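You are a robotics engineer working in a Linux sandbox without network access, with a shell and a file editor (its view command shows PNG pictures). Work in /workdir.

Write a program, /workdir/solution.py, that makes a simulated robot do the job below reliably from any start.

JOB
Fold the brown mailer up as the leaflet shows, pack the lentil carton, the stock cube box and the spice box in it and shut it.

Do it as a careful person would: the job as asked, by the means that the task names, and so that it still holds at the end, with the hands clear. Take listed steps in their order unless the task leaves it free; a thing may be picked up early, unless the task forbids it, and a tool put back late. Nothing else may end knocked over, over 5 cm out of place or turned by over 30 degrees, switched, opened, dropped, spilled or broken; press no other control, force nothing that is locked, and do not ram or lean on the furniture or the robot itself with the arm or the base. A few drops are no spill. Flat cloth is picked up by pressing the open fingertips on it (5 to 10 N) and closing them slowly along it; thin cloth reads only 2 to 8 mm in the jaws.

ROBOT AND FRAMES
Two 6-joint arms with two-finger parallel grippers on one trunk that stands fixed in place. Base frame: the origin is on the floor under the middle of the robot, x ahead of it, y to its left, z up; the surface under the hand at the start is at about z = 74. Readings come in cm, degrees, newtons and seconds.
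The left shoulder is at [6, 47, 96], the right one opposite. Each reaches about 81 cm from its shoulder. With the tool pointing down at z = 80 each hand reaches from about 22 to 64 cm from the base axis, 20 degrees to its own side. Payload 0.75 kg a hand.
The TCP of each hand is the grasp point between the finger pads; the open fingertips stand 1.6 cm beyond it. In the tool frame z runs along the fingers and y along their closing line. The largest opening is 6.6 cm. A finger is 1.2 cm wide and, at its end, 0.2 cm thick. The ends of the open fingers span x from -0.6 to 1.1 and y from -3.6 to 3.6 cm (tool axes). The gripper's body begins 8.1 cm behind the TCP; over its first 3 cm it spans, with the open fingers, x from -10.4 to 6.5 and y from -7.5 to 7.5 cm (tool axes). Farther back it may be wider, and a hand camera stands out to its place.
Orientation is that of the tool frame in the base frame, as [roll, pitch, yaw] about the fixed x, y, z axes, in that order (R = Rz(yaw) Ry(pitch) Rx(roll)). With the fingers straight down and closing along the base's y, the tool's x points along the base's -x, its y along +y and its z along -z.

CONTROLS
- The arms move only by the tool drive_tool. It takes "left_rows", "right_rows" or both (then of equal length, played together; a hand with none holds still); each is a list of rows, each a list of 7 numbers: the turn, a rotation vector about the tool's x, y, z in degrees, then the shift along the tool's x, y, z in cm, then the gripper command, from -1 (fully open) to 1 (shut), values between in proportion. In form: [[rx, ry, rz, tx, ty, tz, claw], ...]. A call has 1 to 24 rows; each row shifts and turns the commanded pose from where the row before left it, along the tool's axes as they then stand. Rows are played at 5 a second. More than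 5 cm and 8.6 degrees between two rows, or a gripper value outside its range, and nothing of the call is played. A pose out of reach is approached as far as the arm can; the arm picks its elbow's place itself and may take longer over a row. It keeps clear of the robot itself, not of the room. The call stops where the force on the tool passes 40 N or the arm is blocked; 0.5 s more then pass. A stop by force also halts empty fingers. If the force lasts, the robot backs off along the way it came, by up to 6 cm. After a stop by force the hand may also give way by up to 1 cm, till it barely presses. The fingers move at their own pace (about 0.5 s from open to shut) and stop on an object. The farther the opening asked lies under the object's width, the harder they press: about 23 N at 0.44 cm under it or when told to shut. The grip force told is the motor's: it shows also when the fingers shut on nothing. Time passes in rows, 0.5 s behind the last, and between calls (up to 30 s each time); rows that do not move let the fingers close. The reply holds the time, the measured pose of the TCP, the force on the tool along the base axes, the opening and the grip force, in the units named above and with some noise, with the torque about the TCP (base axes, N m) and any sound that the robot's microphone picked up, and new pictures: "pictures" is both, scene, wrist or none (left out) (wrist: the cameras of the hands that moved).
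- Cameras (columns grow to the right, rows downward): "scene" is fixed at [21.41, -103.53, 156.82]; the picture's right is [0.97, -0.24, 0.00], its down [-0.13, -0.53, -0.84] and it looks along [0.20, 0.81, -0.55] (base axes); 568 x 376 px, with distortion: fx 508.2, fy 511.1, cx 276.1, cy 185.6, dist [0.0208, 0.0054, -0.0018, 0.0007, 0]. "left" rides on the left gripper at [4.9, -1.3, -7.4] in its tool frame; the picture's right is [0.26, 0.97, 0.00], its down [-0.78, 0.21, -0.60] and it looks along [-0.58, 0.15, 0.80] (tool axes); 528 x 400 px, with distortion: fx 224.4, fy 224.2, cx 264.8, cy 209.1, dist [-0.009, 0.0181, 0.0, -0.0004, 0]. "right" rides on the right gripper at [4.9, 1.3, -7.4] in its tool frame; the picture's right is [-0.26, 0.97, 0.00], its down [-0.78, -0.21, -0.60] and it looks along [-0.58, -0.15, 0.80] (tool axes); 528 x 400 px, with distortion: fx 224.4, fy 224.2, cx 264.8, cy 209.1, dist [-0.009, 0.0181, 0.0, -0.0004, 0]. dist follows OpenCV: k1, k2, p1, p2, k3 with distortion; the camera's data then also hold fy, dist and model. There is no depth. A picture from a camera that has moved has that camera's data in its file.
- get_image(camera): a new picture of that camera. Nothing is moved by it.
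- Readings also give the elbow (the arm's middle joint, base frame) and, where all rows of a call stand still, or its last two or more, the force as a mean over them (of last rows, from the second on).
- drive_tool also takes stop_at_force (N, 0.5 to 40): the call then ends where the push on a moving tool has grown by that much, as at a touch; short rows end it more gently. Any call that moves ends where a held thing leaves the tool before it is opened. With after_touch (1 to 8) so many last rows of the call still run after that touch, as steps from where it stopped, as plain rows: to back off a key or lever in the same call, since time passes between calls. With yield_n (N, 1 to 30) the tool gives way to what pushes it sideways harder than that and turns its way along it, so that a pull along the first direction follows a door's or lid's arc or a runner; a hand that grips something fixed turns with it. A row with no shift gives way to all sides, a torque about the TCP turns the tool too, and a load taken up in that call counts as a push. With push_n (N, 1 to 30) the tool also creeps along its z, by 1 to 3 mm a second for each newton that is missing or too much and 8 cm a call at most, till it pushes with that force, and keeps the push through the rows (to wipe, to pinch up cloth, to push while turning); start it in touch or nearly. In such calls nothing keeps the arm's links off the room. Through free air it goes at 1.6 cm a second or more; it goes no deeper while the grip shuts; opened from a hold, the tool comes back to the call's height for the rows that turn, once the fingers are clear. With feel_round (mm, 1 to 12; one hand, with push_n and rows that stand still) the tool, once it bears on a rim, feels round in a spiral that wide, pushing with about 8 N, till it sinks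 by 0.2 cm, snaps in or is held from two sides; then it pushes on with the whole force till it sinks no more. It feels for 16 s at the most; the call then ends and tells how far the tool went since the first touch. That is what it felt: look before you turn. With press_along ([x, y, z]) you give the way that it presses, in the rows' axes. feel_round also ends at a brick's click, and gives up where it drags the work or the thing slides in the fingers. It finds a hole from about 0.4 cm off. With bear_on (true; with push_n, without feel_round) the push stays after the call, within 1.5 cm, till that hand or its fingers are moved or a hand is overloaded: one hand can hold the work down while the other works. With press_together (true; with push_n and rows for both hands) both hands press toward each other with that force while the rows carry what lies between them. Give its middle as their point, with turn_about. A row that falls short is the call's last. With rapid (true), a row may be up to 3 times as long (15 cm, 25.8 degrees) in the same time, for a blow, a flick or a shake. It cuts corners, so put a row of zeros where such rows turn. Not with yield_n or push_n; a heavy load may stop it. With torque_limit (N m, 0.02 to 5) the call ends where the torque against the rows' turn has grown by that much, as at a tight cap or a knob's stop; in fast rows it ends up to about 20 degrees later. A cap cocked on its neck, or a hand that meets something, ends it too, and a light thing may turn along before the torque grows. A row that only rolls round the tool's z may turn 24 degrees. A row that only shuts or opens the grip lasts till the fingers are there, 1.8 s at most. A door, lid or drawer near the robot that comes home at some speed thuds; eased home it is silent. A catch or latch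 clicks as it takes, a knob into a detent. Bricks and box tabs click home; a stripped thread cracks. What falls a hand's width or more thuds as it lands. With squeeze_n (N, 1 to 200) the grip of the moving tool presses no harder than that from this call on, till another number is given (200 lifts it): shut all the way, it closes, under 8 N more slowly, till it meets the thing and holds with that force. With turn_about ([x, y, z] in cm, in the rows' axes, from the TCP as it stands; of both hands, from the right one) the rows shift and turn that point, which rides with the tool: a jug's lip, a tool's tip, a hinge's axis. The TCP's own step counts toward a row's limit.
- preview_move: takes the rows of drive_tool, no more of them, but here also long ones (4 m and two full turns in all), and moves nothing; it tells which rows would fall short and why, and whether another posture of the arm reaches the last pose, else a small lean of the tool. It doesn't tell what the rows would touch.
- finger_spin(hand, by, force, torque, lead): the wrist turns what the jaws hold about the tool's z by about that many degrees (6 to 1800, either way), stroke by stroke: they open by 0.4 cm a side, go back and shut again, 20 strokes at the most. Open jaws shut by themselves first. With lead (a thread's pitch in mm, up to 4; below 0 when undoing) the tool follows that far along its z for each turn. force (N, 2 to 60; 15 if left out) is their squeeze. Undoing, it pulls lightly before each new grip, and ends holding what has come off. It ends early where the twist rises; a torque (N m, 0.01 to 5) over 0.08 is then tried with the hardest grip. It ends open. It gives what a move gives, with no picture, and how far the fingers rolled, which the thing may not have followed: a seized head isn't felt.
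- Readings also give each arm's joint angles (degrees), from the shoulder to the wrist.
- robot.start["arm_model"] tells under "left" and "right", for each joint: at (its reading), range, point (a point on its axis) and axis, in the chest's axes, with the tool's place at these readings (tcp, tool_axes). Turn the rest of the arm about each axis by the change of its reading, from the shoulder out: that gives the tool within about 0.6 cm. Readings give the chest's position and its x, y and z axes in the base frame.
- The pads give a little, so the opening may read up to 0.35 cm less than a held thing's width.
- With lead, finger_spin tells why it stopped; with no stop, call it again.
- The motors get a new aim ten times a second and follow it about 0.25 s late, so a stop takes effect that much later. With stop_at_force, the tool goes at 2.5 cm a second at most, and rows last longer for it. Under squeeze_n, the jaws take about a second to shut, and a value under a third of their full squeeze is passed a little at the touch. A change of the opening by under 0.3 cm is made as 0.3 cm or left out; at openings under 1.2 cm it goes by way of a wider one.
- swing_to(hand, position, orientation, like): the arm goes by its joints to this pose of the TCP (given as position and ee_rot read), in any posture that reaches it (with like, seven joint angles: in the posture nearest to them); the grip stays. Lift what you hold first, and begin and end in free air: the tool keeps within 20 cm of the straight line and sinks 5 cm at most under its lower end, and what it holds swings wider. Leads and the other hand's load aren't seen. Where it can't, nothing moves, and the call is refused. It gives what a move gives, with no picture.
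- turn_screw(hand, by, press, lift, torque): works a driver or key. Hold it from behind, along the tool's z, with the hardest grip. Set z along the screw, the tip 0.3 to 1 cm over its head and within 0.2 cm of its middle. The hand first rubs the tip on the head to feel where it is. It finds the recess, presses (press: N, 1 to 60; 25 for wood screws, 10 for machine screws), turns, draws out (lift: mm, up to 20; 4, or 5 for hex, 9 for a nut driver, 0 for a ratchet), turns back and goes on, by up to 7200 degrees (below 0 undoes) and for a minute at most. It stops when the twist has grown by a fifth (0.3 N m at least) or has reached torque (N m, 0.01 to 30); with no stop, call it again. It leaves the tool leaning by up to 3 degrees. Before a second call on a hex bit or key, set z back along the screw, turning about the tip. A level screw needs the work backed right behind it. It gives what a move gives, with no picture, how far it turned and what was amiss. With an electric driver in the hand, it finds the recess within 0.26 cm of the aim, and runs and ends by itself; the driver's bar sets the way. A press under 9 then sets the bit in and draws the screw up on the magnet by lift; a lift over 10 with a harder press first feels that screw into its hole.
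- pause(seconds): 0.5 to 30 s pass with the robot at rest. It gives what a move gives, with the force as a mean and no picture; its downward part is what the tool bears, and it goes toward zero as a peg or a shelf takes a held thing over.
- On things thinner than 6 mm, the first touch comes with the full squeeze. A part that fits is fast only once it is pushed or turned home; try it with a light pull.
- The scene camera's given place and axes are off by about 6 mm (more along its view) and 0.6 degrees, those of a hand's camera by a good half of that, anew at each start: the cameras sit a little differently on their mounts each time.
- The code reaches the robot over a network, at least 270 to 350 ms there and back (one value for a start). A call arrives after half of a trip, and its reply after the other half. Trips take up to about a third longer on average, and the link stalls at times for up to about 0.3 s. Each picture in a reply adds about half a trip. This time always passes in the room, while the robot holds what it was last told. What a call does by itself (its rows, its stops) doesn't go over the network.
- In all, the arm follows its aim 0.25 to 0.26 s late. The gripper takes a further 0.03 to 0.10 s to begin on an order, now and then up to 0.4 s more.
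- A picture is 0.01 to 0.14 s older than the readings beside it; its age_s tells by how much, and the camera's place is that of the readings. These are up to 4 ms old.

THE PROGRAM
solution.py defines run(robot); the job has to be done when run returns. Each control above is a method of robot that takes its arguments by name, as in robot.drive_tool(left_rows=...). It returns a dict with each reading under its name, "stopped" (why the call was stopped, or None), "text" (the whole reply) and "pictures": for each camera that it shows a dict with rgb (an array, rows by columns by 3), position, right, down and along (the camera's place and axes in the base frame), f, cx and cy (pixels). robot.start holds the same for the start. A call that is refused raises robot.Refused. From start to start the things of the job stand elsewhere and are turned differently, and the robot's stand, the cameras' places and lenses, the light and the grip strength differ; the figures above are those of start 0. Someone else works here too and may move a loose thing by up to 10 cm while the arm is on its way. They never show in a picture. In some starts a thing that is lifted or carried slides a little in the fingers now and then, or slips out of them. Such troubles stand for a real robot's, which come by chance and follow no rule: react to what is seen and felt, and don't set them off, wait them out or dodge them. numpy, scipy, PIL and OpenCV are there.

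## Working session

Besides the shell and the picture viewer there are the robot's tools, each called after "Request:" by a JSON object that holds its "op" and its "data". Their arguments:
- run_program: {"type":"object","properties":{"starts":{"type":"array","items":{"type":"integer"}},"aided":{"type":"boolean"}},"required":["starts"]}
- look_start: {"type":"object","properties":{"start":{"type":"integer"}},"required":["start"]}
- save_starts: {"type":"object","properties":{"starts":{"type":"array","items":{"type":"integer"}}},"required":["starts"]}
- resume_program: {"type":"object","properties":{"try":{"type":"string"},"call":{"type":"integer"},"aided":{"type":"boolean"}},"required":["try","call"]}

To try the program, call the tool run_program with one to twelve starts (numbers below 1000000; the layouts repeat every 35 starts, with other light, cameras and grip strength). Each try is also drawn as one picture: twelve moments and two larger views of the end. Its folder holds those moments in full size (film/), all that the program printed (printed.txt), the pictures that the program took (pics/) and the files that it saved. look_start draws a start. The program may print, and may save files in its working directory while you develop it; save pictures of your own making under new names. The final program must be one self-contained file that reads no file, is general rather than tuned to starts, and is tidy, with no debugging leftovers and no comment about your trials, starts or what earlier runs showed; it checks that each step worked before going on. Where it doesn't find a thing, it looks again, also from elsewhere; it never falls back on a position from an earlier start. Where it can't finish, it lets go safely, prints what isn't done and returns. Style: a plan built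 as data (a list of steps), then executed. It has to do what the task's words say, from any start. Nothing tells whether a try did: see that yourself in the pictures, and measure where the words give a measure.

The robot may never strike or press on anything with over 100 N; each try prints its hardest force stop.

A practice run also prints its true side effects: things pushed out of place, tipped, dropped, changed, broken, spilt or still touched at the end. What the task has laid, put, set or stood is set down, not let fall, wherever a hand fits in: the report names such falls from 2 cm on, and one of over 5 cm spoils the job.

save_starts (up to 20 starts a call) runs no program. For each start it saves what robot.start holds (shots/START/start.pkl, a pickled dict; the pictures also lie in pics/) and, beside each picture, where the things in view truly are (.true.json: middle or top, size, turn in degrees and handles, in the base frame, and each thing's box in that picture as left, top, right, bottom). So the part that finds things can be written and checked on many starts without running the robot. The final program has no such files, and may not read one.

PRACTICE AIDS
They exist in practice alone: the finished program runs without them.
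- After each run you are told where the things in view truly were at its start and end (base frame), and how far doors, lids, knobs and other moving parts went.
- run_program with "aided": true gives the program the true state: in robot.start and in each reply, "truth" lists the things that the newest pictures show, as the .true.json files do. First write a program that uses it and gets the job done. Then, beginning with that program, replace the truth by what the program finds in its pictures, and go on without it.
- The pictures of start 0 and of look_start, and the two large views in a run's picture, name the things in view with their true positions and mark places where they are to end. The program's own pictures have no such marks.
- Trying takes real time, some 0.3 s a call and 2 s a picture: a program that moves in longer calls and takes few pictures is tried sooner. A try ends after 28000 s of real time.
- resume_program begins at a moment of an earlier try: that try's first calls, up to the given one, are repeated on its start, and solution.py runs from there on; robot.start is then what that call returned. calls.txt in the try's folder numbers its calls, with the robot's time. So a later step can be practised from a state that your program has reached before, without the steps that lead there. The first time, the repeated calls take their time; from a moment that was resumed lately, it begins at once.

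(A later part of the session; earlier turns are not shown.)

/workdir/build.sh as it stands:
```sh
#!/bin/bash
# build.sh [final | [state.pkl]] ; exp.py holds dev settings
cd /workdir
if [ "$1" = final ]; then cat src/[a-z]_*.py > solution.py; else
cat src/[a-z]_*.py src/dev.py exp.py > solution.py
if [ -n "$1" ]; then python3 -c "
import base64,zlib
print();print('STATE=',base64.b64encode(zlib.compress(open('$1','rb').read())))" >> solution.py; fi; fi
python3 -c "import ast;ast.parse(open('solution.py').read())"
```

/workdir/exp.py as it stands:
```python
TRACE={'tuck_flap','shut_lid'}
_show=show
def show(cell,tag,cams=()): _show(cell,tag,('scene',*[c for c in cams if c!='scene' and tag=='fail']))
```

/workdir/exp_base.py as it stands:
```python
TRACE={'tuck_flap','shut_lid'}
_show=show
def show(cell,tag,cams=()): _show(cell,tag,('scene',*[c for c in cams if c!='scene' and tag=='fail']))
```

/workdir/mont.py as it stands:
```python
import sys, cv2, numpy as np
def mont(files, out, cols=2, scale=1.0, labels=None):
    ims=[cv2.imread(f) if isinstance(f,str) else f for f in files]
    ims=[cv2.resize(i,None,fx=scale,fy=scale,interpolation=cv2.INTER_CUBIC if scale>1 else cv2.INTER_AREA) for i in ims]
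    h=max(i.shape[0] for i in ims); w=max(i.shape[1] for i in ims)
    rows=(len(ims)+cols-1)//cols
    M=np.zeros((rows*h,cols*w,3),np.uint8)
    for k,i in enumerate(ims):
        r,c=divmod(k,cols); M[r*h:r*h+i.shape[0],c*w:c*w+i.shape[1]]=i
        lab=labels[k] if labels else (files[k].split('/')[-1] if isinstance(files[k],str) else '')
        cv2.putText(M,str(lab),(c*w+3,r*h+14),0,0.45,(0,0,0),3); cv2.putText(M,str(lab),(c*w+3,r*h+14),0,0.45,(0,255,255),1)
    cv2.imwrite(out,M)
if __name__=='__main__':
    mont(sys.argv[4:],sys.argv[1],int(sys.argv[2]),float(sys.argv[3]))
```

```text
truly, at the end (base frame, cm): brown mailer right wall top middle [39.0, -8.4, 80.0], turned to 82.3 degrees (shut 90.0, open 0.0); brown mailer left wall top middle [38.9, 10.6, 80.0], turned to 82.9 degrees (shut 90.0, open 0.0); brown mailer right outer wall middle [39.0, -8.8, 77.1], turned to 89.6 degrees (shut 90.0, open 0.0); brown mailer left outer wall middle [38.9, 10.9, 77.1], turned to 89.6 degrees (shut 90.0, open 0.0); brown mailer right inner wall middle [39.0, -8.1, 77.2], turned to 97.0 degrees (shut 90.0, open 0.0); brown mailer right lid wing middle [39.0, -7.3, 77.6], turned to 98.7 degrees (shut 90.0, open 0.0); brown mailer left inner wall middle [38.9, 10.2, 77.2], turned to 96.3 degrees (shut 90.0, open 0.0); brown mailer left lid wing middle [38.9, 9.6, 77.6], turned to 93.8 degrees (shut 90.0, open 0.0); eight-sided hub middle [26.0, -38.5, 77.9], turned -90.0 degrees; brown mailer lid middle [39.0, 1.1, 79.8], turned to 90.7 degrees (shut 90.0, open 0.0); brown mailer front wall middle [33.0, 1.1, 77.0], turned to 89.1 degrees (shut 90.0, open 0.0); brown mailer tuck flap middle [33.3, 1.1, 77.0], turned to 88.9 degrees (shut 90.0, open 0.0); marble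 foot middle [40.0, -38.5, 76.7], turned -90.0 degrees; brown mailer back wall middle [44.8, 1.1, 77.1], turned to 91.2 degrees (shut 90.0, open 0.0); yoghurt maker cover middle [34.2, 56.0, 79.6], turned 180.0 degrees; square post middle [54.5, -43.0, 75.2], turned -98.0 degrees
truly, parts that move: brown mailer right outer wall turns from 90 (shut) to 0 (open) degrees: -0 at the start, -0.2 to 90.6 on the way, 89.6 at the end; brown mailer right back ear turns from 90 (shut) to 0 (open) degrees: 0 at the start, -13.2 to 162 on the way, 89.5 at the end; brown mailer back wall turns from 90 (shut) to 0 (open) degrees: -0 at the start, -0 to 147.9 on the way, 91.2 at the end; brown mailer right wall top turns from 90 (shut) to 0 (open) degrees: 0 at the start, -0.1 to 98.8 on the way, 82.3 at the end; brown mailer right inner wall turns from 90 (shut) to 0 (open) degrees: 0 at the start, 0 to 106 on the way, 97 at the end; brown mailer right front ear turns from 90 (shut) to 0 (open) degrees: -0 at the start, -36.3 to 162.1 on the way, 89.5 at the end; brown mailer front wall turns from 90 (shut) to 0 (open) degrees: 0 at the start, 0 to 148.7 on the way, 89.1 at the end; brown mailer right lid wing turns from 90 (shut) to 0 (open) degrees: 0 at the start, -1.5 to 170.7 on the way, 98.7 at the end
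The mailer is folded, packed and shut.

start 1028: the program ran to its end; ended at 1329 s after 648 calls; force stops 1, the hardest at 40 N; side effects: none; picture: runs/088_start1028/film.png
truly, at the start (base frame, cm): brown mailer middle [29.5, -2.7, 74.1], turned -66.0 degrees; lentil carton middle [40.3, 29.2, 74.9], turned -92.0 degrees; brown mailer inside top [29.9, -2.5, 74.3], turned -66.0 degrees; stock cube box middle [62.0, 10.6, 74.9], turned -76.0 degrees; spice box middle [48.1, -25.2, 74.9], turned -70.0 degrees; brown mailer right outer wall middle [34.8, -14.3, 74.1], turned to -0.0 degrees (shut 90.0, open 0.0); brown mailer right wall top middle [36.1, -17.3, 74.1], turned to 0.0 degrees (shut 90.0, open 0.0); brown mailer right front ear middle [26.6, -17.3, 74.1], turned to -0.0 degrees (shut 90.0, open 0.0); brown mailer right inner wall middle [37.4, -20.2, 74.1], turned to 0.0 degrees (shut 90.0, open 0.0); brown mailer right back ear middle [42.4, -10.2, 74.1], turned to 0.0 degrees (shut 90.0, open 0.0); brown mailer front wall middle [21.5, -6.3, 74.1], turned to 0.0 degrees (shut 90.0, open 0.0); brown mailer back wall middle [37.6, 0.9, 74.1], turned to -0.0 degrees (shut 90.0, open 0.0); brown mailer right lid wing middle [50.0, -5.4, 74.1], turned to 0.0 degrees (shut 90.0, open 0.0); brown mailer left outer wall middle [24.3, 8.9, 74.1], turned to -0.0 degrees (shut 90.0, open 0.0); brown mailer left wall top middle [23.0, 11.9, 74.1], turned to 0.0 degrees (shut 90.0, open 0.0); brown mailer left back ear middle [32.5, 11.9, 74.1], turned to 0.0 degrees (shut 90.0, open 0.0)
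truly, at the end (base frame, cm): brown mailer left wall top middle [39.0, 11.2, 80.0], turned to 88.8 degrees (shut 90.0, open 0.0); brown mailer right wall top middle [39.3, -7.9, 80.0], turned to 84.8 degrees (shut 90.0, open 0.0); brown mailer left outer wall middle [39.0, 11.5, 77.1], turned to 89.5 degrees (shut 90.0, open 0.0); brown mailer right outer wall middle [39.3, -8.2, 77.1], turned to 89.5 degrees (shut 90.0, open 0.0); brown mailer left lid wing middle [39.0, 10.2, 77.6], turned to 93.0 degrees (shut 90.0, open 0.0); brown mailer left inner wall middle [39.0, 10.8, 77.1], turned to 90.5 degrees (shut 90.0, open 0.0); brown mailer right inner wall middle [39.3, -7.5, 77.2], turned to 94.5 degrees (shut 90.0, open 0.0); brown mailer right lid wing middle [39.2, -6.7, 77.6], turned to 99.1 degrees (shut 90.0, open 0.0); eight-sided hub middle [26.0, -38.5, 77.9], turned -90.0 degrees; brown mailer lid middle [39.2, 1.6, 79.7], turned to 90.9 degrees (shut 90.0, open 0.0); brown mailer front wall middle [33.2, 1.6, 77.0], turned to 89.2 degrees (shut 90.0, open 0.0); brown mailer tuck flap middle [33.5, 1.6, 77.0], turned to 88.6 degrees (shut 90.0, open 0.0); marble foot middle [40.0, -38.5, 76.7], turned -90.0 degrees; brown mailer back wall middle [45.0, 1.7, 77.1], turned to 91.2 degrees (shut 90.0, open 0.0); yoghurt maker cover middle [34.2, 56.0, 79.6], turned 180.0 degrees; square post middle [54.5, -43.0, 75.2], turned -98.0 degrees
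truly, parts that move: brown mailer right outer wall turns from 90 (shut) to 0 (open) degrees: -0 at the start, -0.2 to 90.6 on the way, 89.5 at the end; brown mailer right wall top turns from 90 (shut) to 0 (open) degrees: 0 at the start, 0 to 98.8 on the way, 84.8 at the end; brown mailer right front ear turns from 90 (shut) to 0 (open) degrees: -0 at the start, -36 to 159.4 on the way, 89.5 at the end; brown mailer right inner wall turns from 90 (shut) to 0 (open) degrees: 0 at the start, 0 to 108.7 on the way, 94.5 at the end; brown mailer right back ear turns from 90 (shut) to 0 (open) degrees: 0 at the start, -10.1 to 163.5 on the way, 89.5 at the end; brown mailer front wall turns from 90 (shut) to 0 (open) degrees: 0 at the start, 0 to 148.2 on the way, 89.2 at the end; brown mailer back wall turns from 90 (shut) to 0 (open) degrees: -0 at the start, -0 to 145.7 on the way, 91.2 at the end; brown mailer right lid wing turns from 90 (shut) to 0 (open) degrees: 0 at the start, -1.6 to 172 on the way, 99.1 at the end
The mailer is folded, packed and shut.

start 1029: the program ran to its end; ended at 1326 s after 654 calls; force stops 0; side effects: none; picture: runs/088_start1029/film.png
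truly, at the start (base frame, cm): brown mailer middle [30.8, -5.0, 74.1], turned -89.0 degrees; lentil carton middle [47.6, 31.2, 74.9], turned -108.0 degrees; brown mailer inside top [31.2, -5.0, 74.3], turned -89.0 degrees; stock cube box middle [53.2, 22.5, 74.9], turned -101.0 degrees; spice box middle [52.0, -25.6, 74.9], turned -78.0 degrees; brown mailer back wall middle [39.6, -4.8, 74.1], turned to -0.0 degrees (shut 90.0, open 0.0); brown mailer right outer wall middle [31.1, -17.7, 74.1], turned to -0.0 degrees (shut 90.0, open 0.0); brown mailer right back ear middle [39.7, -16.9, 74.1], turned to 0.0 degrees (shut 90.0, open 0.0); brown mailer left inner wall middle [30.5, 14.2, 74.1], turned to 0.0 degrees (shut 90.0, open 0.0); brown mailer front wall middle [22.1, -5.2, 74.1], turned to 0.0 degrees (shut 90.0, open 0.0); brown mailer right wall top middle [31.1, -21.0, 74.1], turned to 0.0 degrees (shut 90.0, open 0.0); brown mailer left wall top middle [30.5, 11.0, 74.1], turned to 0.0 degrees (shut 90.0, open 0.0); brown mailer left back ear middle [39.3, 7.3, 74.1], turned to 0.0 degrees (shut 90.0, open 0.0); brown mailer right front ear middle [22.4, -17.3, 74.1], turned to -0.0 degrees (shut 90.0, open 0.0); brown mailer lid middle [48.3, -4.7, 74.1], turned to -0.0 degrees (shut 90.0, open 0.0); brown mailer left outer wall middle [30.6, 7.8, 74.1], turned to -0.0 degrees (shut 90.0, open 0.0)
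truly, at the end (base frame, cm): brown mailer middle [38.5, 1.3, 74.1], turned -91.0 degrees; lentil carton middle [38.9, 5.9, 75.2], turned -91.0 degrees; brown mailer inside top [38.9, 1.3, 74.3], turned -91.0 degrees; stock cube box middle [39.6, -3.9, 75.2], turned -91.0 degrees; spice box middle [38.9, 0.7, 75.2], turned -92.0 degrees; brown mailer right wall top middle [38.3, -8.2, 80.0], turned to 82.9 degrees (shut 90.0, open 0.0); brown mailer left wall top middle [38.7, 10.8, 79.9], turned to 92.2 degrees (shut 90.0, open 0.0); brown mailer right lid wing middle [42.5, -7.1, 85.9], turned to 101.2 degrees (shut 90.0, open 0.0); brown mailer left lid wing middle [42.8, 9.9, 85.9], turned to 91.9 degrees (shut 90.0, open 0.0); brown mailer right outer wall middle [38.3, -8.5, 77.1], turned to 89.6 degrees (shut 90.0, open 0.0); brown mailer left outer wall middle [38.7, 11.2, 77.1], turned to 89.5 degrees (shut 90.0, open 0.0); brown mailer right inner wall middle [38.4, -7.8, 77.2], turned to 96.3 degrees (shut 90.0, open 0.0); brown mailer left inner wall middle [38.7, 10.4, 77.1], turned to 87.1 degrees (shut 90.0, open 0.0); brown mailer right back ear middle [41.7, -8.3, 77.0], turned to 89.5 degrees (shut 90.0, open 0.0); brown mailer left back ear middle [42.0, 10.8, 77.0], turned to 89.5 degrees (shut 90.0, open 0.0); eight-sided hub middle [26.0, -38.5, 77.9], turned -90.0 degrees
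truly, parts that move: brown mailer back wall turns from 90 (shut) to 0 (open) degrees: -0 at the start, -0 to 149.1 on the way, 89.1 at the end; brown mailer right outer wall turns from 90 (shut) to 0 (open) degrees: -0 at the start, -0.2 to 90.5 on the way, 89.6 at the end; brown mailer right back ear turns from 90 (shut) to 0 (open) degrees: 0 at the start, -16.2 to 161.9 on the way, 89.5 at the end; brown mailer left inner wall turns from 90 (shut) to 0 (open) degrees: 0 at the start, 0 to 110.1 on the way, 87.1 at the end; brown mailer front wall turns from 90 (shut) to 0 (open) degrees: 0 at the start, 0 to 149.4 on the way, 89.7 at the end; brown mailer right wall top turns from 90 (shut) to 0 (open) degrees: 0 at the start, -0.2 to 98.7 on the way, 82.9 at the end; brown mailer left wall top turns from 90 (shut) to 0 (open) degrees: 0 at the start, -0.3 to 98.7 on the way, 92.2 at the end; brown mailer left back ear turns from 90 (shut) to 0 (open) degrees: 0 at the start, -39.4 to 160.6 on the way, 89.5 at the end
Could not fold the right wing in: it does not look right.
Not done: fold the right wing in; set the box straight; shut the lid.

start 1030: the program ran to its end; ended at 1292 s after 637 calls; force stops 0; side effects: none; picture: runs/088_start1030/film.png
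truly, at the start (base frame, cm): brown mailer middle [32.6, -7.4, 74.1], turned -62.0 degrees; lentil carton middle [42.2, 30.7, 74.9], turned -53.0 degrees; brown mailer inside top [33.0, -7.2, 74.3], turned -62.0 degrees; stock cube box middle [42.4, 18.3, 74.9], turned -99.0 degrees; spice box middle [56.9, -23.3, 74.9], turned -75.0 degrees; brown mailer left lid wing middle [43.1, 10.4, 74.1], turned to 0.0 degrees (shut 90.0, open 0.0); brown mailer left back ear middle [34.6, 7.3, 74.1], turned to 0.0 degrees (shut 90.0, open 0.0); brown mailer left inner wall middle [23.6, 9.5, 74.1], turned to 0.0 degrees (shut 90.0, open 0.0); brown mailer left wall top middle [25.1, 6.7, 74.1], turned to 0.0 degrees (shut 90.0, open 0.0); brown mailer front wall middle [24.9, -11.5, 74.1], turned to 0.0 degrees (shut 90.0, open 0.0); brown mailer right outer wall middle [38.6, -18.7, 74.1], turned to -0.0 degrees (shut 90.0, open 0.0); brown mailer left outer wall middle [26.7, 3.8, 74.1], turned to -0.0 degrees (shut 90.0, open 0.0); brown mailer back wall middle [40.4, -3.3, 74.1], turned to -0.0 degrees (shut 90.0, open 0.0); brown mailer right front ear middle [30.7, -22.2, 74.1], turned to -0.0 degrees (shut 90.0, open 0.0); brown mailer right wall top middle [40.1, -21.5, 74.1], turned to 0.0 degrees (shut 90.0, open 0.0); brown mailer right back ear middle [46.0, -14.0, 74.1], turned to 0.0 degrees (shut 90.0, open 0.0)
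truly, at the end (base frame, cm): brown mailer right wall top middle [39.1, -8.2, 80.0], turned to 83.0 degrees (shut 90.0, open 0.0); brown mailer left wall top middle [39.5, 10.9, 79.9], turned to 93.1 degrees (shut 90.0, open 0.0); brown mailer right outer wall middle [39.1, -8.5, 77.1], turned to 89.6 degrees (shut 90.0, open 0.0); brown mailer right inner wall middle [39.2, -7.8, 77.2], turned to 96.3 degrees (shut 90.0, open 0.0); brown mailer right lid wing middle [39.1, -7.2, 77.6], turned to 95.2 degrees (shut 90.0, open 0.0); brown mailer left outer wall middle [39.5, 11.2, 77.1], turned to 89.5 degrees (shut 90.0, open 0.0); brown mailer left lid wing middle [39.4, 9.9, 77.6], turned to 92.6 degrees (shut 90.0, open 0.0); brown mailer left inner wall middle [39.5, 10.5, 77.1], turned to 86.2 degrees (shut 90.0, open 0.0); eight-sided hub middle [26.0, -38.5, 77.9], turned -90.0 degrees; brown mailer lid middle [39.3, 1.3, 79.7], turned to 90.9 degrees (shut 90.0, open 0.0); brown mailer front wall middle [33.4, 1.4, 77.0], turned to 89.1 degrees (shut 90.0, open 0.0); brown mailer tuck flap middle [33.7, 1.4, 77.0], turned to 88.7 degrees (shut 90.0, open 0.0); marble foot middle [40.0, -38.5, 76.7], turned -90.0 degrees; brown mailer back wall middle [45.1, 1.2, 77.1], turned to 91.3 degrees (shut 90.0, open 0.0); yoghurt maker cover middle [34.2, 56.0, 79.6], turned 180.0 degrees; square post middle [54.5, -43.0, 75.2], turned -98.0 degrees
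truly, parts that move: brown mailer left lid wing turns from 90 (shut) to 0 (open) degrees: 0 at the start, 0 to 160.8 on the way, 92.6 at the end; brown mailer left back ear turns from 90 (shut) to 0 (open) degrees: 0 at the start, -38.7 to 162 on the way, 89.5 at the end; brown mailer left inner wall turns from 90 (shut) to 0 (open) degrees: 0 at the start, -0.2 to 107.3 on the way, 86.2 at the end; brown mailer left wall top turns from 90 (shut) to 0 (open) degrees: 0 at the start, 0 to 98.5 on the way, 93.1 at the end; brown mailer front wall turns from 90 (shut) to 0 (open) degrees: 0 at the start, 0 to 148.8 on the way, 89.1 at the end; brown mailer right outer wall turns from 90 (shut) to 0 (open) degrees: -0 at the start, -0.2 to 90.5 on the way, 89.6 at the end; brown mailer left outer wall turns from 90 (shut) to 0 (open) degrees: -0 at the start, -0.2 to 90.5 on the way, 89.5 at the end; brown mailer back wall turns from 90 (shut) to 0 (open) degrees: -0 at the start, -0 to 148.6 on the way, 91.3 at the end
The mailer is folded, packed and shut.

start 1031: the program ran to its end; ended at 1345 s after 636 calls; force stops 0; side effects: none; picture: runs/088_start1031/film.png
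truly, at the start (base frame, cm): brown mailer middle [29.2, -1.9, 74.1], turned -108.0 degrees; lentil carton middle [48.4, 29.4, 74.9], turned -96.0 degrees; brown mailer inside top [29.6, -2.0, 74.3], turned -108.0 degrees; stock cube box middle [61.2, 16.9, 74.9], turned -71.0 degrees; spice box middle [55.7, -24.5, 74.9], turned -79.0 degrees; brown mailer right back ear middle [33.6, -16.1, 74.1], turned to 0.0 degrees (shut 90.0, open 0.0); brown mailer right outer wall middle [25.2, -14.0, 74.1], turned to -0.0 degrees (shut 90.0, open 0.0); brown mailer back wall middle [37.6, -4.7, 74.1], turned to -0.0 degrees (shut 90.0, open 0.0); brown mailer right wall top middle [24.2, -17.1, 74.1], turned to 0.0 degrees (shut 90.0, open 0.0); brown mailer right lid wing middle [42.5, -17.7, 74.1], turned to 0.0 degrees (shut 90.0, open 0.0); brown mailer right inner wall middle [23.2, -20.1, 74.1], turned to 0.0 degrees (shut 90.0, open 0.0); brown mailer lid middle [45.8, -7.4, 74.1], turned to -0.0 degrees (shut 90.0, open 0.0); brown mailer right front ear middle [17.2, -10.7, 74.1], turned to -0.0 degrees (shut 90.0, open 0.0); brown mailer front wall middle [20.8, 0.8, 74.1], turned to 0.0 degrees (shut 90.0, open 0.0); brown mailer left back ear middle [41.2, 6.9, 74.1], turned to 0.0 degrees (shut 90.0, open 0.0); brown mailer left front ear middle [24.7, 12.3, 74.1], turned to -0.0 degrees (shut 90.0, open 0.0)
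truly, at the end (base frame, cm): brown mailer left wall top middle [38.3, 11.1, 79.9], turned to 92.5 degrees (shut 90.0, open 0.0); brown mailer right wall top middle [38.7, -7.9, 80.0], turned to 82.9 degrees (shut 90.0, open 0.0); brown mailer left outer wall middle [38.3, 11.4, 77.1], turned to 89.5 degrees (shut 90.0, open 0.0); brown mailer right outer wall middle [38.7, -8.3, 77.1], turned to 89.6 degrees (shut 90.0, open 0.0); brown mailer left lid wing middle [38.4, 10.2, 77.6], turned to 93.0 degrees (shut 90.0, open 0.0); brown mailer left inner wall middle [38.4, 10.7, 77.1], turned to 86.8 degrees (shut 90.0, open 0.0); brown mailer right inner wall middle [38.7, -7.6, 77.2], turned to 96.4 degrees (shut 90.0, open 0.0); brown mailer right lid wing middle [38.6, -6.8, 77.6], turned to 98.0 degrees (shut 90.0, open 0.0); eight-sided hub middle [26.0, -38.5, 77.9], turned -90.0 degrees; brown mailer lid middle [38.5, 1.6, 79.7], turned to 91.0 degrees (shut 90.0, open 0.0); brown mailer front wall middle [32.6, 1.5, 77.0], turned to 89.1 degrees (shut 90.0, open 0.0); brown mailer tuck flap middle [32.9, 1.5, 76.9], turned to 88.5 degrees (shut 90.0, open 0.0); marble foot middle [40.0, -38.5, 76.7], turned -90.0 degrees; brown mailer back wall middle [44.3, 1.7, 77.1], turned to 91.3 degrees (shut 90.0, open 0.0); yoghurt maker cover middle [34.2, 56.0, 79.6], turned 180.0 degrees; square post middle [54.5, -43.0, 75.2], turned -98.0 degrees
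truly, parts that move: brown mailer right back ear turns from 90 (shut) to 0 (open) degrees: 0 at the start, -13.4 to 162.6 on the way, 89.5 at the end; brown mailer right outer wall turns from 90 (shut) to 0 (open) degrees: -0 at the start, -0.2 to 90.5 on the way, 89.6 at the end; brown mailer back wall turns from 90 (shut) to 0 (open) degrees: -0 at the start, -0.1 to 148.1 on the way, 91.3 at the end; brown mailer right wall top turns from 90 (shut) to 0 (open) degrees: 0 at the start, -0.1 to 98.6 on the way, 82.9 at the end; brown mailer right lid wing turns from 90 (shut) to 0 (open) degrees: 0 at the start, -1.6 to 170.2 on the way, 98 at the end; brown mailer right inner wall turns from 90 (shut) to 0 (open) degrees: 0 at the start, 0 to 110.3 on the way, 96.4 at the end; brown mailer lid turns from 90 (shut) to 0 (open) degrees: -0 at the start, -5 to 91 on the way, 91 at the end; brown mailer right front ear turns from 90 (shut) to 0 (open) degrees: -0 at the start, -36.9 to 155.8 on the way, 89.5 at the end
The mailer is folded, packed and shut.

start 1032: the program ran to its end; ended at 1297 s after 632 calls; force stops 0; side effects: none; picture: runs/088_start1032/film.png
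truly, at the start (base frame, cm): brown mailer middle [29.4, 1.7, 74.1], turned -100.0 degrees; lentil carton middle [47.7, 27.0, 74.9], turned -77.0 degrees; brown mailer inside top [29.8, 1.6, 74.3], turned -100.0 degrees; stock cube box middle [54.5, 17.1, 74.9], turned -94.0 degrees; spice box middle [55.5, -20.5, 74.9], turned -85.0 degrees; brown mailer right back ear middle [35.7, -11.8, 74.1], turned to 0.0 degrees (shut 90.0, open 0.0); brown mailer right outer wall middle [27.1, -10.9, 74.1], turned to -0.0 degrees (shut 90.0, open 0.0); brown mailer right wall top middle [26.5, -14.0, 74.1], turned to 0.0 degrees (shut 90.0, open 0.0); brown mailer right inner wall middle [25.9, -17.2, 74.1], turned to 0.0 degrees (shut 90.0, open 0.0); brown mailer right lid wing middle [44.7, -12.1, 74.1], turned to 0.0 degrees (shut 90.0, open 0.0); brown mailer back wall middle [38.0, 0.1, 74.1], turned to -0.0 degrees (shut 90.0, open 0.0); brown mailer right front ear middle [18.7, -8.7, 74.1], turned to -0.0 degrees (shut 90.0, open 0.0); brown mailer lid middle [46.5, -1.5, 74.1], turned to -0.0 degrees (shut 90.0, open 0.0); brown mailer left outer wall middle [31.7, 14.2, 74.1], turned to -0.0 degrees (shut 90.0, open 0.0); brown mailer left wall top middle [32.3, 17.4, 74.1], turned to 0.0 degrees (shut 90.0, open 0.0); brown mailer left inner wall middle [32.8, 20.5, 74.1], turned to 0.0 degrees (shut 90.0, open 0.0)
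truly, at the end (base frame, cm): brown mailer left wall top middle [38.3, 11.2, 79.9], turned to 93.9 degrees (shut 90.0, open 0.0); brown mailer right wall top middle [39.1, -7.8, 80.0], turned to 82.3 degrees (shut 90.0, open 0.0); brown mailer left outer wall middle [38.2, 11.5, 77.1], turned to 89.5 degrees (shut 90.0, open 0.0); brown mailer left lid wing middle [38.3, 10.2, 77.6], turned to 93.4 degrees (shut 90.0, open 0.0); brown mailer left inner wall middle [38.3, 10.8, 77.1], turned to 85.4 degrees (shut 90.0, open 0.0); brown mailer right outer wall middle [39.2, -8.2, 77.1], turned to 89.6 degrees (shut 90.0, open 0.0); brown mailer right inner wall middle [39.1, -7.5, 77.2], turned to 96.9 degrees (shut 90.0, open 0.0); brown mailer right lid wing middle [39.1, -6.7, 77.6], turned to 99.0 degrees (shut 90.0, open 0.0); eight-sided hub middle [26.0, -38.5, 77.9], turned -90.0 degrees; brown mailer lid middle [38.7, 1.7, 79.7], turned to 91.2 degrees (shut 90.0, open 0.0); brown mailer front wall middle [32.8, 1.4, 77.0], turned to 89.3 degrees (shut 90.0, open 0.0); brown mailer tuck flap middle [33.1, 1.4, 76.9], turned to 88.4 degrees (shut 90.0, open 0.0); marble foot middle [40.0, -38.5, 76.7], turned -90.0 degrees; brown mailer back wall middle [44.5, 1.9, 77.1], turned to 91.1 degrees (shut 90.0, open 0.0); yoghurt maker cover middle [34.2, 56.0, 79.6], turned 180.0 degrees; square post middle [54.5, -43.0, 75.2], turned -98.0 degrees
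truly, parts that move: brown mailer right back ear turns from 90 (shut) to 0 (open) degrees: 0 at the start, -14.1 to 162.6 on the way, 89.5 at the end; brown mailer right outer wall turns from 90 (shut) to 0 (open) degrees: -0 at the start, -0.2 to 90.5 on the way, 89.6 at the end; brown mailer right wall top turns from 90 (shut) to 0 (open) degrees: 0 at the start, 0 to 98.1 on the way, 82.3 at the end; brown mailer right inner wall turns from 90 (shut) to 0 (open) degrees: 0 at the start, 0 to 109.1 on the way, 96.9 at the end; brown mailer right lid wing turns from 90 (shut) to 0 (open) degrees: 0 at the start, -1.5 to 171.7 on the way, 99 at the end; brown mailer back wall turns from 90 (shut) to 0 (open) degrees: -0 at the start, -0 to 148.3 on the way, 91.1 at the end; brown mailer right front ear turns from 90 (shut) to 0 (open) degrees: -0 at the start, -37 to 158.7 on the way, 89.5 at the end; brown mailer lid turns from 90 (shut) to 0 (open) degrees: -0 at the start, -5.6 to 91.2 on the way, 91.2 at the end
The mailer is folded, packed and shut.

start 1033: the program ran to its end; ended at 1295 s after 638 calls; force stops 0; side effects: none; picture: runs/088_start1033/film.png
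truly, at the start (base frame, cm): brown mailer middle [30.1, -4.7, 74.1], turned -65.0 degrees; lentil carton middle [41.8, 26.2, 74.9], turned -90.0 degrees; brown mailer inside top [30.5, -4.5, 74.3], turned -65.0 degrees; stock cube box middle [50.8, 19.6, 74.9], turned -92.0 degrees; spice box middle [50.2, -14.4, 74.9], turned -92.0 degrees; brown mailer left lid wing middle [41.6, 12.5, 74.1], turned to 0.0 degrees (shut 90.0, open 0.0); brown mailer left back ear middle [33.0, 9.9, 74.1], turned to 0.0 degrees (shut 90.0, open 0.0); brown mailer right outer wall middle [35.5, -16.3, 74.1], turned to -0.0 degrees (shut 90.0, open 0.0); brown mailer right wall top middle [36.8, -19.2, 74.1], turned to 0.0 degrees (shut 90.0, open 0.0); brown mailer right front ear middle [27.3, -19.3, 74.1], turned to -0.0 degrees (shut 90.0, open 0.0); brown mailer right back ear middle [43.1, -12.1, 74.1], turned to 0.0 degrees (shut 90.0, open 0.0); brown mailer left inner wall middle [22.1, 12.7, 74.1], turned to 0.0 degrees (shut 90.0, open 0.0); brown mailer right inner wall middle [38.1, -22.1, 74.1], turned to 0.0 degrees (shut 90.0, open 0.0); brown mailer left wall top middle [23.5, 9.8, 74.1], turned to 0.0 degrees (shut 90.0, open 0.0); brown mailer front wall middle [22.2, -8.4, 74.1], turned to 0.0 degrees (shut 90.0, open 0.0); brown mailer left outer wall middle [24.8, 6.9, 74.1], turned to -0.0 degrees (shut 90.0, open 0.0)
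truly, at the end (base frame, cm): brown mailer left wall top middle [39.3, 10.6, 80.0], turned to 81.4 degrees (shut 90.0, open 0.0); brown mailer right wall top middle [39.5, -8.5, 80.0], turned to 80.4 degrees (shut 90.0, open 0.0); brown mailer left outer wall middle [39.3, 10.9, 77.1], turned to 89.6 degrees (shut 90.0, open 0.0); brown mailer right outer wall middle [39.5, -8.8, 77.1], turned to 89.6 degrees (shut 90.0, open 0.0); brown mailer left inner wall middle [39.3, 10.2, 77.2], turned to 97.8 degrees (shut 90.0, open 0.0); brown mailer left lid wing middle [39.3, 9.7, 77.6], turned to 91.2 degrees (shut 90.0, open 0.0); brown mailer right inner wall middle [39.5, -8.1, 77.2], turned to 98.8 degrees (shut 90.0, open 0.0); brown mailer right lid wing middle [39.5, -7.4, 77.6], turned to 96.8 degrees (shut 90.0, open 0.0); eight-sided hub middle [26.0, -38.5, 77.9], turned -90.0 degrees; brown mailer lid middle [39.4, 1.0, 79.7], turned to 91.1 degrees (shut 90.0, open 0.0); brown mailer front wall middle [33.5, 1.0, 77.0], turned to 89.2 degrees (shut 90.0, open 0.0); brown mailer tuck flap middle [33.8, 1.0, 76.9], turned to 88.5 degrees (shut 90.0, open 0.0); marble foot middle [40.0, -38.5, 76.7], turned -90.0 degrees; brown mailer back wall middle [45.3, 1.1, 77.1], turned to 91.2 degrees (shut 90.0, open 0.0); square post middle [54.5, -43.0, 75.2], turned -98.0 degrees; yoghurt maker cover middle [34.2, 56.0, 79.6], turned 180.0 degrees
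truly, parts that move: brown mailer left lid wing turns from 90 (shut) to 0 (open) degrees: 0 at the start, 0 to 158.7 on the way, 91.2 at the end; brown mailer left back ear turns from 90 (shut) to 0 (open) degrees: 0 at the start, -39.2 to 163.3 on the way, 89.5 at the end; brown mailer right outer wall turns from 90 (shut) to 0 (open) degrees: -0 at the start, -0.2 to 90.5 on the way, 89.6 at the end; brown mailer right wall top turns from 90 (shut) to 0 (open) degrees: 0 at the start, -0.1 to 99 on the way, 80.4 at the end; brown mailer right front ear turns from 90 (shut) to 0 (open) degrees: -0 at the start, -36.9 to 162.2 on the way, 89.5 at the end; brown mailer right back ear turns from 90 (shut) to 0 (open) degrees: 0 at the start, -17.2 to 160.4 on the way, 89.5 at the end; brown mailer left inner wall turns from 90 (shut) to 0 (open) degrees: 0 at the start, 0 to 108.9 on the way, 97.8 at the end; brown mailer right inner wall turns from 90 (shut) to 0 (open) degrees: 0 at the start, 0 to 110 on the way, 98.8 at the end
The mailer is folded, packed and shut.
```

```bash
cd /workdir && grep -n "" src/j_fold.py | sed -n '/def bend_flap/,$p' | cut -d: -f2- ; P=runs/088_start1029/pics; python3 mont.py v/m.png 3 0.8 $(ls $P/*.png | tail -12)
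```

```text
def bend_flap(cell):
    """Takes the tuck flap by its faces and creases it toward the inside."""
    hand, first, top = cell.hands["right"], cell.angles.get("flap", 0), 116
    held = Frame((26.18, -4.6, CARD / 2), tool_axes((-cosd(63), sind(63), 0), (sind(63), cosd(63), 0)))

    def on_flap(lid, flap, opening=0, back=0, **more):
        pose = panel_frames({"back": 90, "lid": lid, "flap": flap})["flap"] @ held @ Frame(-back * Z)
        return hand.at(pose.p, pose.R, opening, **more)

    hand.other.go(*press_rim(hand.other, 12))
    hand.swing(on_flap(0, first, back=8))
    hand.go(on_flap(0, first, 5, back=8), on_flap(0, first, 5))
    hand.go(on_flap(0, first))
    if hand.arm.width < 0.08:
        raise Failed("the flap is not between the fingers")
    hand.go(*[on_flap(min(angle / 3, 3), angle, pace=1.5, push=1.2 * X) for angle in np.linspace(first, top, 9)[1:]])
    let_set(cell, 2)
    if hand.arm.width < 0.08:
        raise Failed("the flap has slid out of the fingers")
    cell.locked.add("flap")
    cell.felt.add("flap")
    hand.go(*[on_flap(2, angle, pace=1.5) for angle in np.linspace(top, 62, 5)[1:]])
    hand.go(on_flap(2, 62, 3))
    hand.go(on_flap(2, 62, 3, back=6), hand.here((-3, -8, 0), back=6))
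    hand.other.go(*leave_rim(hand.other))


def fold_wing(cell, name):
    """Sweeps a wing of the lid in, while the other hand holds the box down by the goods in it."""
    hand, holder, top = cell.hands[name], cell.hands[name].other, 165

    def behind(angle, gap=0.3, out=3.4, load=1.0, pace=2.5):
        force = load * np.interp(angle, (60, 120), (17, 12)) / out
        wing = panel_frames({"back": 90, "lid": 1.83 * force * cosd(angle), "right wing": angle})["right wing"]
        axes = (np.interp(angle, (0, 90, 140, 170), (105, 88, 72, 62)), 54, 0)
        return hand.at(wing.out((16.1, -8.72 - out, -gap)), axes, 0, pace, force * wing.R[:, 2])

    def on_goods(z, **more):
        return holder.at((-0.3, -0.7, z), (0, 19, 180), **more)

    way = [holder.at((-7, -14, 13), (30, 25, 180), 0), holder.at((-4, -2, 9), PACKING), on_goods(4)]
    holder.swing(way[0])
    holder.go(*way, on_goods(2.8), settle=0.15)
    holder.go(on_goods(2.25, pace=0.3), on_goods(2.25, push=-22 * Z))
    first = min(30, cell.angles.get(name + " wing", 0))
    hand.swing(hand.at((2, -22, 15), (100, 54, 0)))
    hand.go(hand.at((4, -21, 13), (100, 54, 0), 0), behind(0, 2.2, 7.4, 0), behind(0, 2, load=0),
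            behind(first, load=0, pace=1), *[behind(angle, pace=0.6) for angle in np.linspace(first + 10, top, 10)])
    let_set(cell, 3)
    if hand.shortfall < 1.4:
        cell.felt.add(name + " wing")
    hand.go(*[behind(angle, load=max(0, (angle - 95) / (top - 95)), pace=1.5) for angle in np.linspace(top, 80, 5)],
            behind(70, 1.5, load=0), hand.at((0, -18, 12), (90, 45, 0)), hand.at((-3, -22, 14), (90, 30, 0)))
    lift_off(holder, *reversed(way), holder.at((-8, -19, 15), (30, 25, 180)))


LID_Y, LID_LEAN = -1.0, 58  # where across the lid the fingers work, and how they lean there


def tuck_flap(hand, lid, rest):
    """Pinches the flap toward the lid and brings the lid down till the flap's edge is inside the front wall.

    The stiff crease of an upright lid backs the pinch.  A lid that has been down before is limp and would only fall,
    so its flap is pushed in low down, before the front wall, and drawn up over the rim from there.
    """
    def pinch(lid, flap, on_flap=3.0, on_lid=3.6, gap=0.0, off=0.0, push=(0, 0), pace=2.5):
        frames = panel_frames({"back": 90, "lid": lid, "flap": flap})
        a = frames["flap"].out((23.18 + on_flap, LID_Y, -CARD / 2 - off))
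        b = frames["lid"].out((23.18 - on_lid, LID_Y, -CARD / 2 - gap))
        axes = rot_y(-np.degrees(np.arctan2(b[2] - a[2], b[0] - a[0]))) @ posture(90, LID_LEAN, 180)
        return hand.at((a + b) / 2 + 0.5 * axes[:, 0], axes, min(WIDEST, np.linalg.norm(b - a)), pace,
                       frames["lid"].R @ (-push[0], 0, push[1]))

    def bend(flap, on_lid, gap):
        force = 0.072 * max(0, flap - FLAP_REST)
        lean = np.interp(flap, (FLAP_REST, 114), (-3, 2.5)) + force * (11.48 * cosd(flap) + 4.3) / 1.8
        return pinch(lid + lean, flap, 4.3, on_lid, gap, push=(force * sind(flap), force * cosd(flap)), pace=0.7)

    def approach(start):
        hand.go(start._replace(tip=Frame(3 * Z) @ start.tip), start)

    limp = "lid" in hand.cell.felt
    tight = 120 if limp else 128
    if limp:
        approach(pinch(lid, rest, 3.3, 2, 1.2, 1))
        hand.go(*[pinch(angle, rest, 3.3, 2, pace=0.9) for angle in (*np.arange(lid, 66, 9), 71)])
        hand.go(*[pinch(angle, flap, 3.3, gap=0.3, push=(min(3, 0.09 * (flap - rest)), 0), pace=0.5)
                  for angle, flap in ((72, 70), (71, 80), (68, 90), (63, 99), (57, 110), (50, tight))])
    else:
        approach(pinch(lid - 3, FLAP_REST, 4.3, 0, 1.2, 1))
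        hand.go(bend(FLAP_REST, 0.3, 1.2), bend(75, 1, 1.3), bend(88, 1.8, 1.3), bend(100, 2.4, 1), bend(114, 3, 0.4))
        hand.cell.felt.add("lid")
        hand.go(*[pinch(angle, np.interp(angle, (5, 25), (116, tight)), push=(3.5, 1.35), pace=0.9)
                  for angle in (*np.arange(lid + 5, 48, 9), 52)])
    for flap in (tight, tight + 8, tight + 16):
        hand.go(*[pinch(angle, flap, push=(push, 1.8), pace=0.5)
                  for angle, push in ((54, 3.5), (58, 3.5), (63, 3), (68, 2), (72, 1.5))])
        if hand.held_up < 0.7:
            return
        hand.go(pinch(52, flap, push=(3.5, 1.8), pace=0.5))
    raise Failed("the flap's edge does not go inside the front wall")


def shut_lid(cell):
    """Tucks the flap in, unless it is in already, and presses the lid home with one fingertip."""
    def on_lid(angle, opening=6, tilt=6, gap=0.15, pace=0.5, force=0):
        axes = rot_y(-tilt) @ posture(90, LID_LEAN, 180)
        spot = on_panel("lid", (20.18, LID_Y, -gap), back=90, lid=angle) + 0.5 * axes[:, 0]
        return hand.at(spot, axes, opening, pace, -force * Z, finger=X)

    cell.locked -= {"lid", "flap"}
    cell.felt.discard("shut")
    tucked = cell.angles["lid"] > (56 if cell.angles["flap"] > 85 else 66)
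    hand, lid = cell.hands["right"], min(90, cell.angles["lid"])
    hand.swing(hand.at((3, -12, 24), (90, LID_LEAN, 180)))
    if not tucked:
        hand.other.go(*press_rim(hand.other, 18, lean=LID_LEAN, spread=5))
        tuck_flap(hand, lid, np.clip(cell.angles["flap"], 45, 70))
        hand.go(on_lid(72, 4.2, 28, force=2), on_lid(72, 5.2, 18, force=2), on_lid(74, 6, 10, force=2))
        hand.other.go(*leave_rim(hand.other))
    else:
        hand.go(on_lid(lid, gap=4, pace=2.5), on_lid(lid, gap=1))
    hand.go(*[on_lid(max(angle, lid), force=2) for angle in (80, 87)])
    for force in (5, 9, 14):
        hand.go(on_lid(90, force=force))
        let_set(cell, 3)
        if hand.held_up < 0:
            cell.felt.add("shut")
            break
    hand.go(on_lid(90, gap=1, pace=0.4), on_lid(90, gap=6, pace=2.5), hand.at((-3, -16, 17), (90, LID_LEAN, 180)))
```

View /workdir/v/m.png

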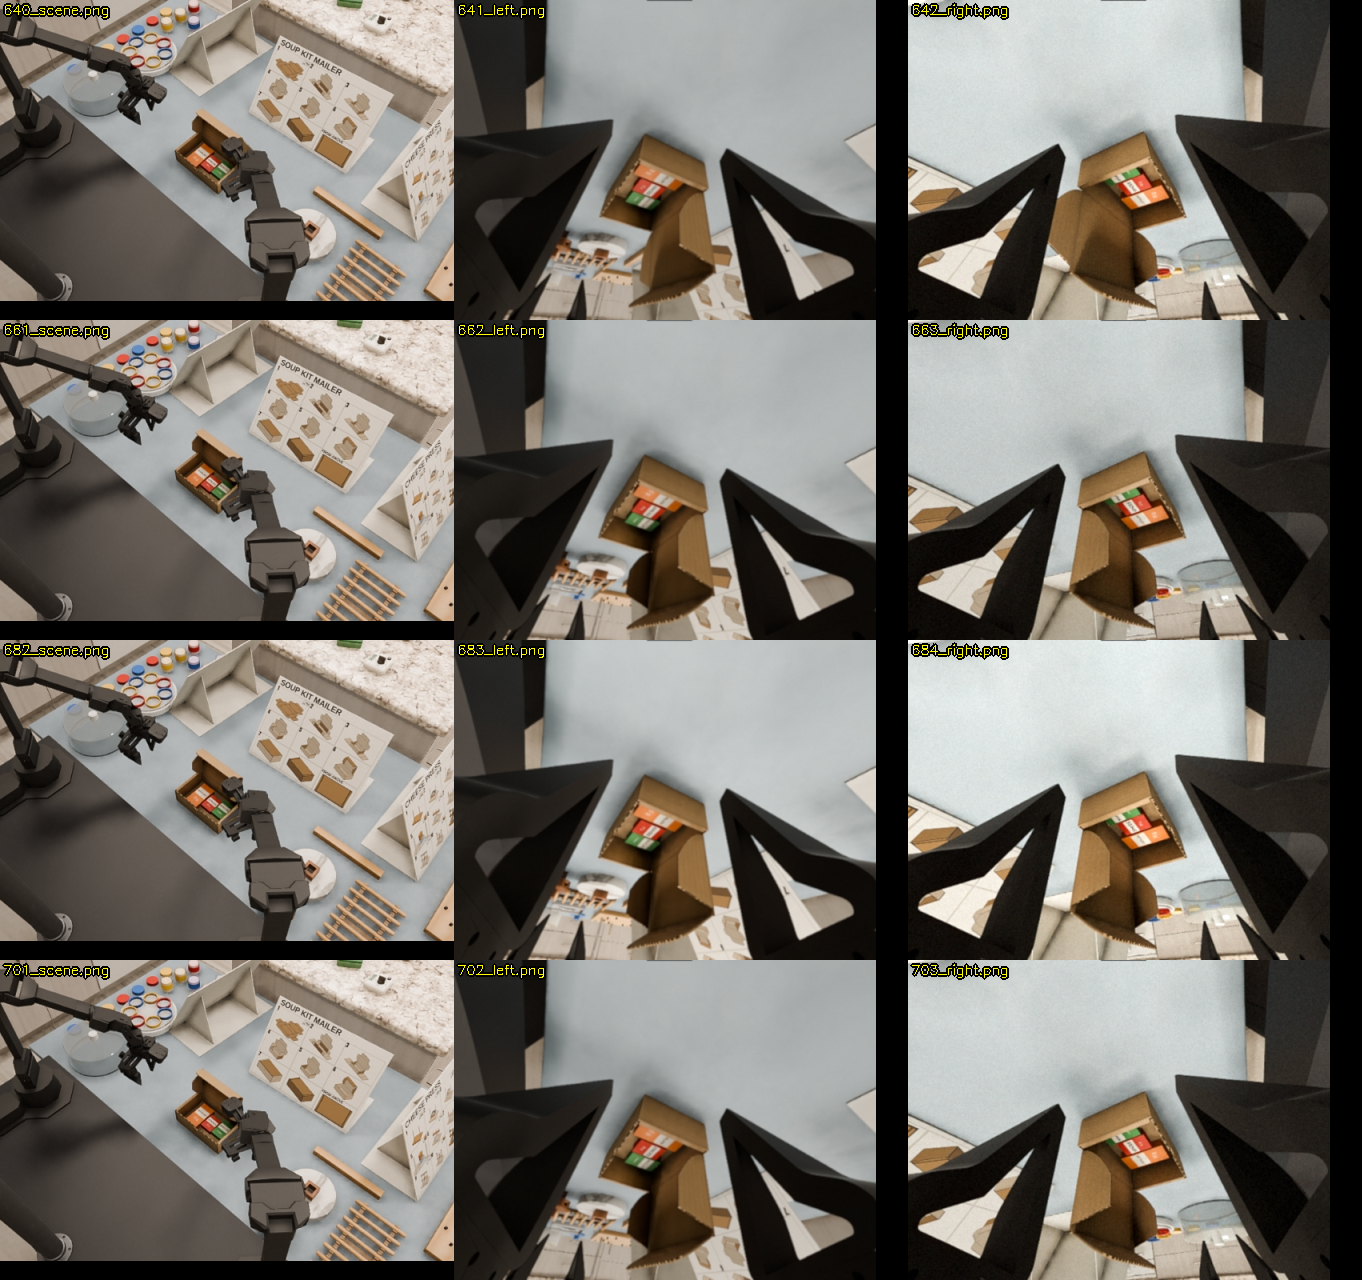

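```bash
cd /workdir && for s in 1013 1025 1028; do grep -v -E "^[0-9]+ [0-9.]+ s (drive_tool|swing_to|get_image|preview_move|pause)$" runs/088_start$s/calls.txt | head -5; done; tail -3 runs/088_start1029/calls.txt
```

```text
652 1324.7 s get_image
653 1325.2 s get_image
654 1325.7 s get_image
```

```bash
cd /workdir && cp exp_base.py exp.py && ./build.sh && cat last.sh; grep -h "STOP" runs/0[7]*/dev.txt | grep -v "held thing" | sed 's/.*STOP//' | cut -c1-120 | sed 's/[0-9]\+ of [0-9]\+//; s/row [0-9]*//' | sort | uniq -c | sort -rn | head -20; grep -h -A3 "fold the right wing in" runs/07[0-8]*/dev.txt | grep -o "Rw=[0-9/]*" | tr '\n' ' '; echo; grep -h -A3 "fold the left wing in" runs/07[0-8]*/dev.txt | grep -o "Lw=[0-9/]*" | tr '\n' ' '
```

```text
#!/bin/bash
cd /workdir; d=$(ls -d runs/* | tail -${2:-1}); for x in $d; do echo "== $x"; cat $x/dev.txt | cut -c1-${1:-200}; done
      2  stopped in  (left hand): the force on the tool passed its ['roll_side:1537']
      1  stopped in  (right hand): the force on the tool passed it ['lift_edge:1441']
      1  stopped in  (right hand): the force on the tool changed b ['test:2036']
      1  stopped in  (left hand): the force on the tool passed its ['roll_side:1527']
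      1  stopped in  (left hand): the force on the tool passed its ['lift_edge:1461']
      1  stopped in  (left hand): the force on the tool passed its ['lift_edge:1447']
      1  stopped in  (left hand): the force on the tool passed its ['lift_edge:1445']
      1  stopped in  (left hand): the force on the tool passed its ['lift_edge:1443']
      1  stopped in  (left hand): the force on the tool passed its ['lift_edge:1433']
      1  stopped in  (left hand): the force on the tool passed its ['lift_edge:1431']
Rw=96/98 Rw=96/99 Rw=95/98 Rw=96/98 Rw=98/98 Rw=94/99 Rw=99/97 Rw=97/97 Rw=70/100 Rw=89/99 Rw=95/99 Rw=91/97 Rw=97/99 Rw=92/98 Rw=97/99 Rw=71/100 Rw=93/98 Rw=89/97 Rw=89/98 Rw=99/99 Rw=96/99 Rw=98/98 Rw=93/99 Rw=97/99 Rw=93/97 Rw=96/98 Rw=97/98 Rw=99/98 Rw=98/98 Rw=67/97 Rw=60/95 Rw=59/97 Rw=101/97 Rw=101/96 Rw=97/99 Rw=96/97 Rw=98/93 Rw=102/100 Rw=67/96 Rw=102/96 Rw=99/99 Rw=98/99 Rw=103/98 Rw=102/97 Rw=63/96 Rw=97/100 Rw=60/98 Rw=101/96 Rw=61/96 Rw=102/98 Rw=58/98 Rw=90/93 Rw=64/95 Rw=94/100 Rw=66/96 Rw=64/96 Rw=55/94 Rw=95/98 Rw=59/96 Rw=67/95 Rw=103/96 Rw=102/98 Rw=57/97 Rw=88/98 Rw=88/96 Rw=104/98 Rw=95/96 Rw=66/98 Rw=101/98 Rw=58/96 Rw=61/95 Rw=63/96 Rw=95/98 Rw=89/91 
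Lw=94/95 Lw=95/94 Lw=96/97 Lw=95/94 Lw=90/93 Lw=95/94 Lw=94/93 Lw=91/93 Lw=94/93 Lw=90/94 Lw=95/93 Lw=94/92 Lw=98/98 Lw=94/92 Lw=93/95 Lw=93/92 Lw=88/94 Lw=92/96 Lw=96/95 Lw=94/98 Lw=92/94 Lw=90/94 Lw=91/92 Lw=93/94 Lw=37/18 Lw=88/92 Lw=89/93 Lw=87/93 Lw=91/93 Lw=73/93 Lw=99/94 Lw=98/93 Lw=99/95 Lw=97/93 Lw=98/93 Lw=99/93 Lw=73/93 Lw=100/94 Lw=99/95 Lw=98/93 Lw=100/95 Lw=100/94 Lw=96/91 Lw=92/92 Lw=100/92 Lw=98/94 Lw=98/93 Lw=73/93 Lw=101/94 Lw=99/93 Lw=100/95 Lw=76/95 Lw=101/95 Lw=99/94 Lw=100/94 Lw=99/93 Lw=97/94 Lw=97/92 Lw=100/94 Lw=99/95 Lw=97/94 Lw=63/95 Lw=91/94 Lw=94/93 Lw=97/94 Lw=99/94 Lw=97/93 Lw=98/93 Lw=97/92 Lw=95/90 Lw=98/93 Lw=89/95 Lw=99/95 Lw=98/93 Lw=101/95 
```

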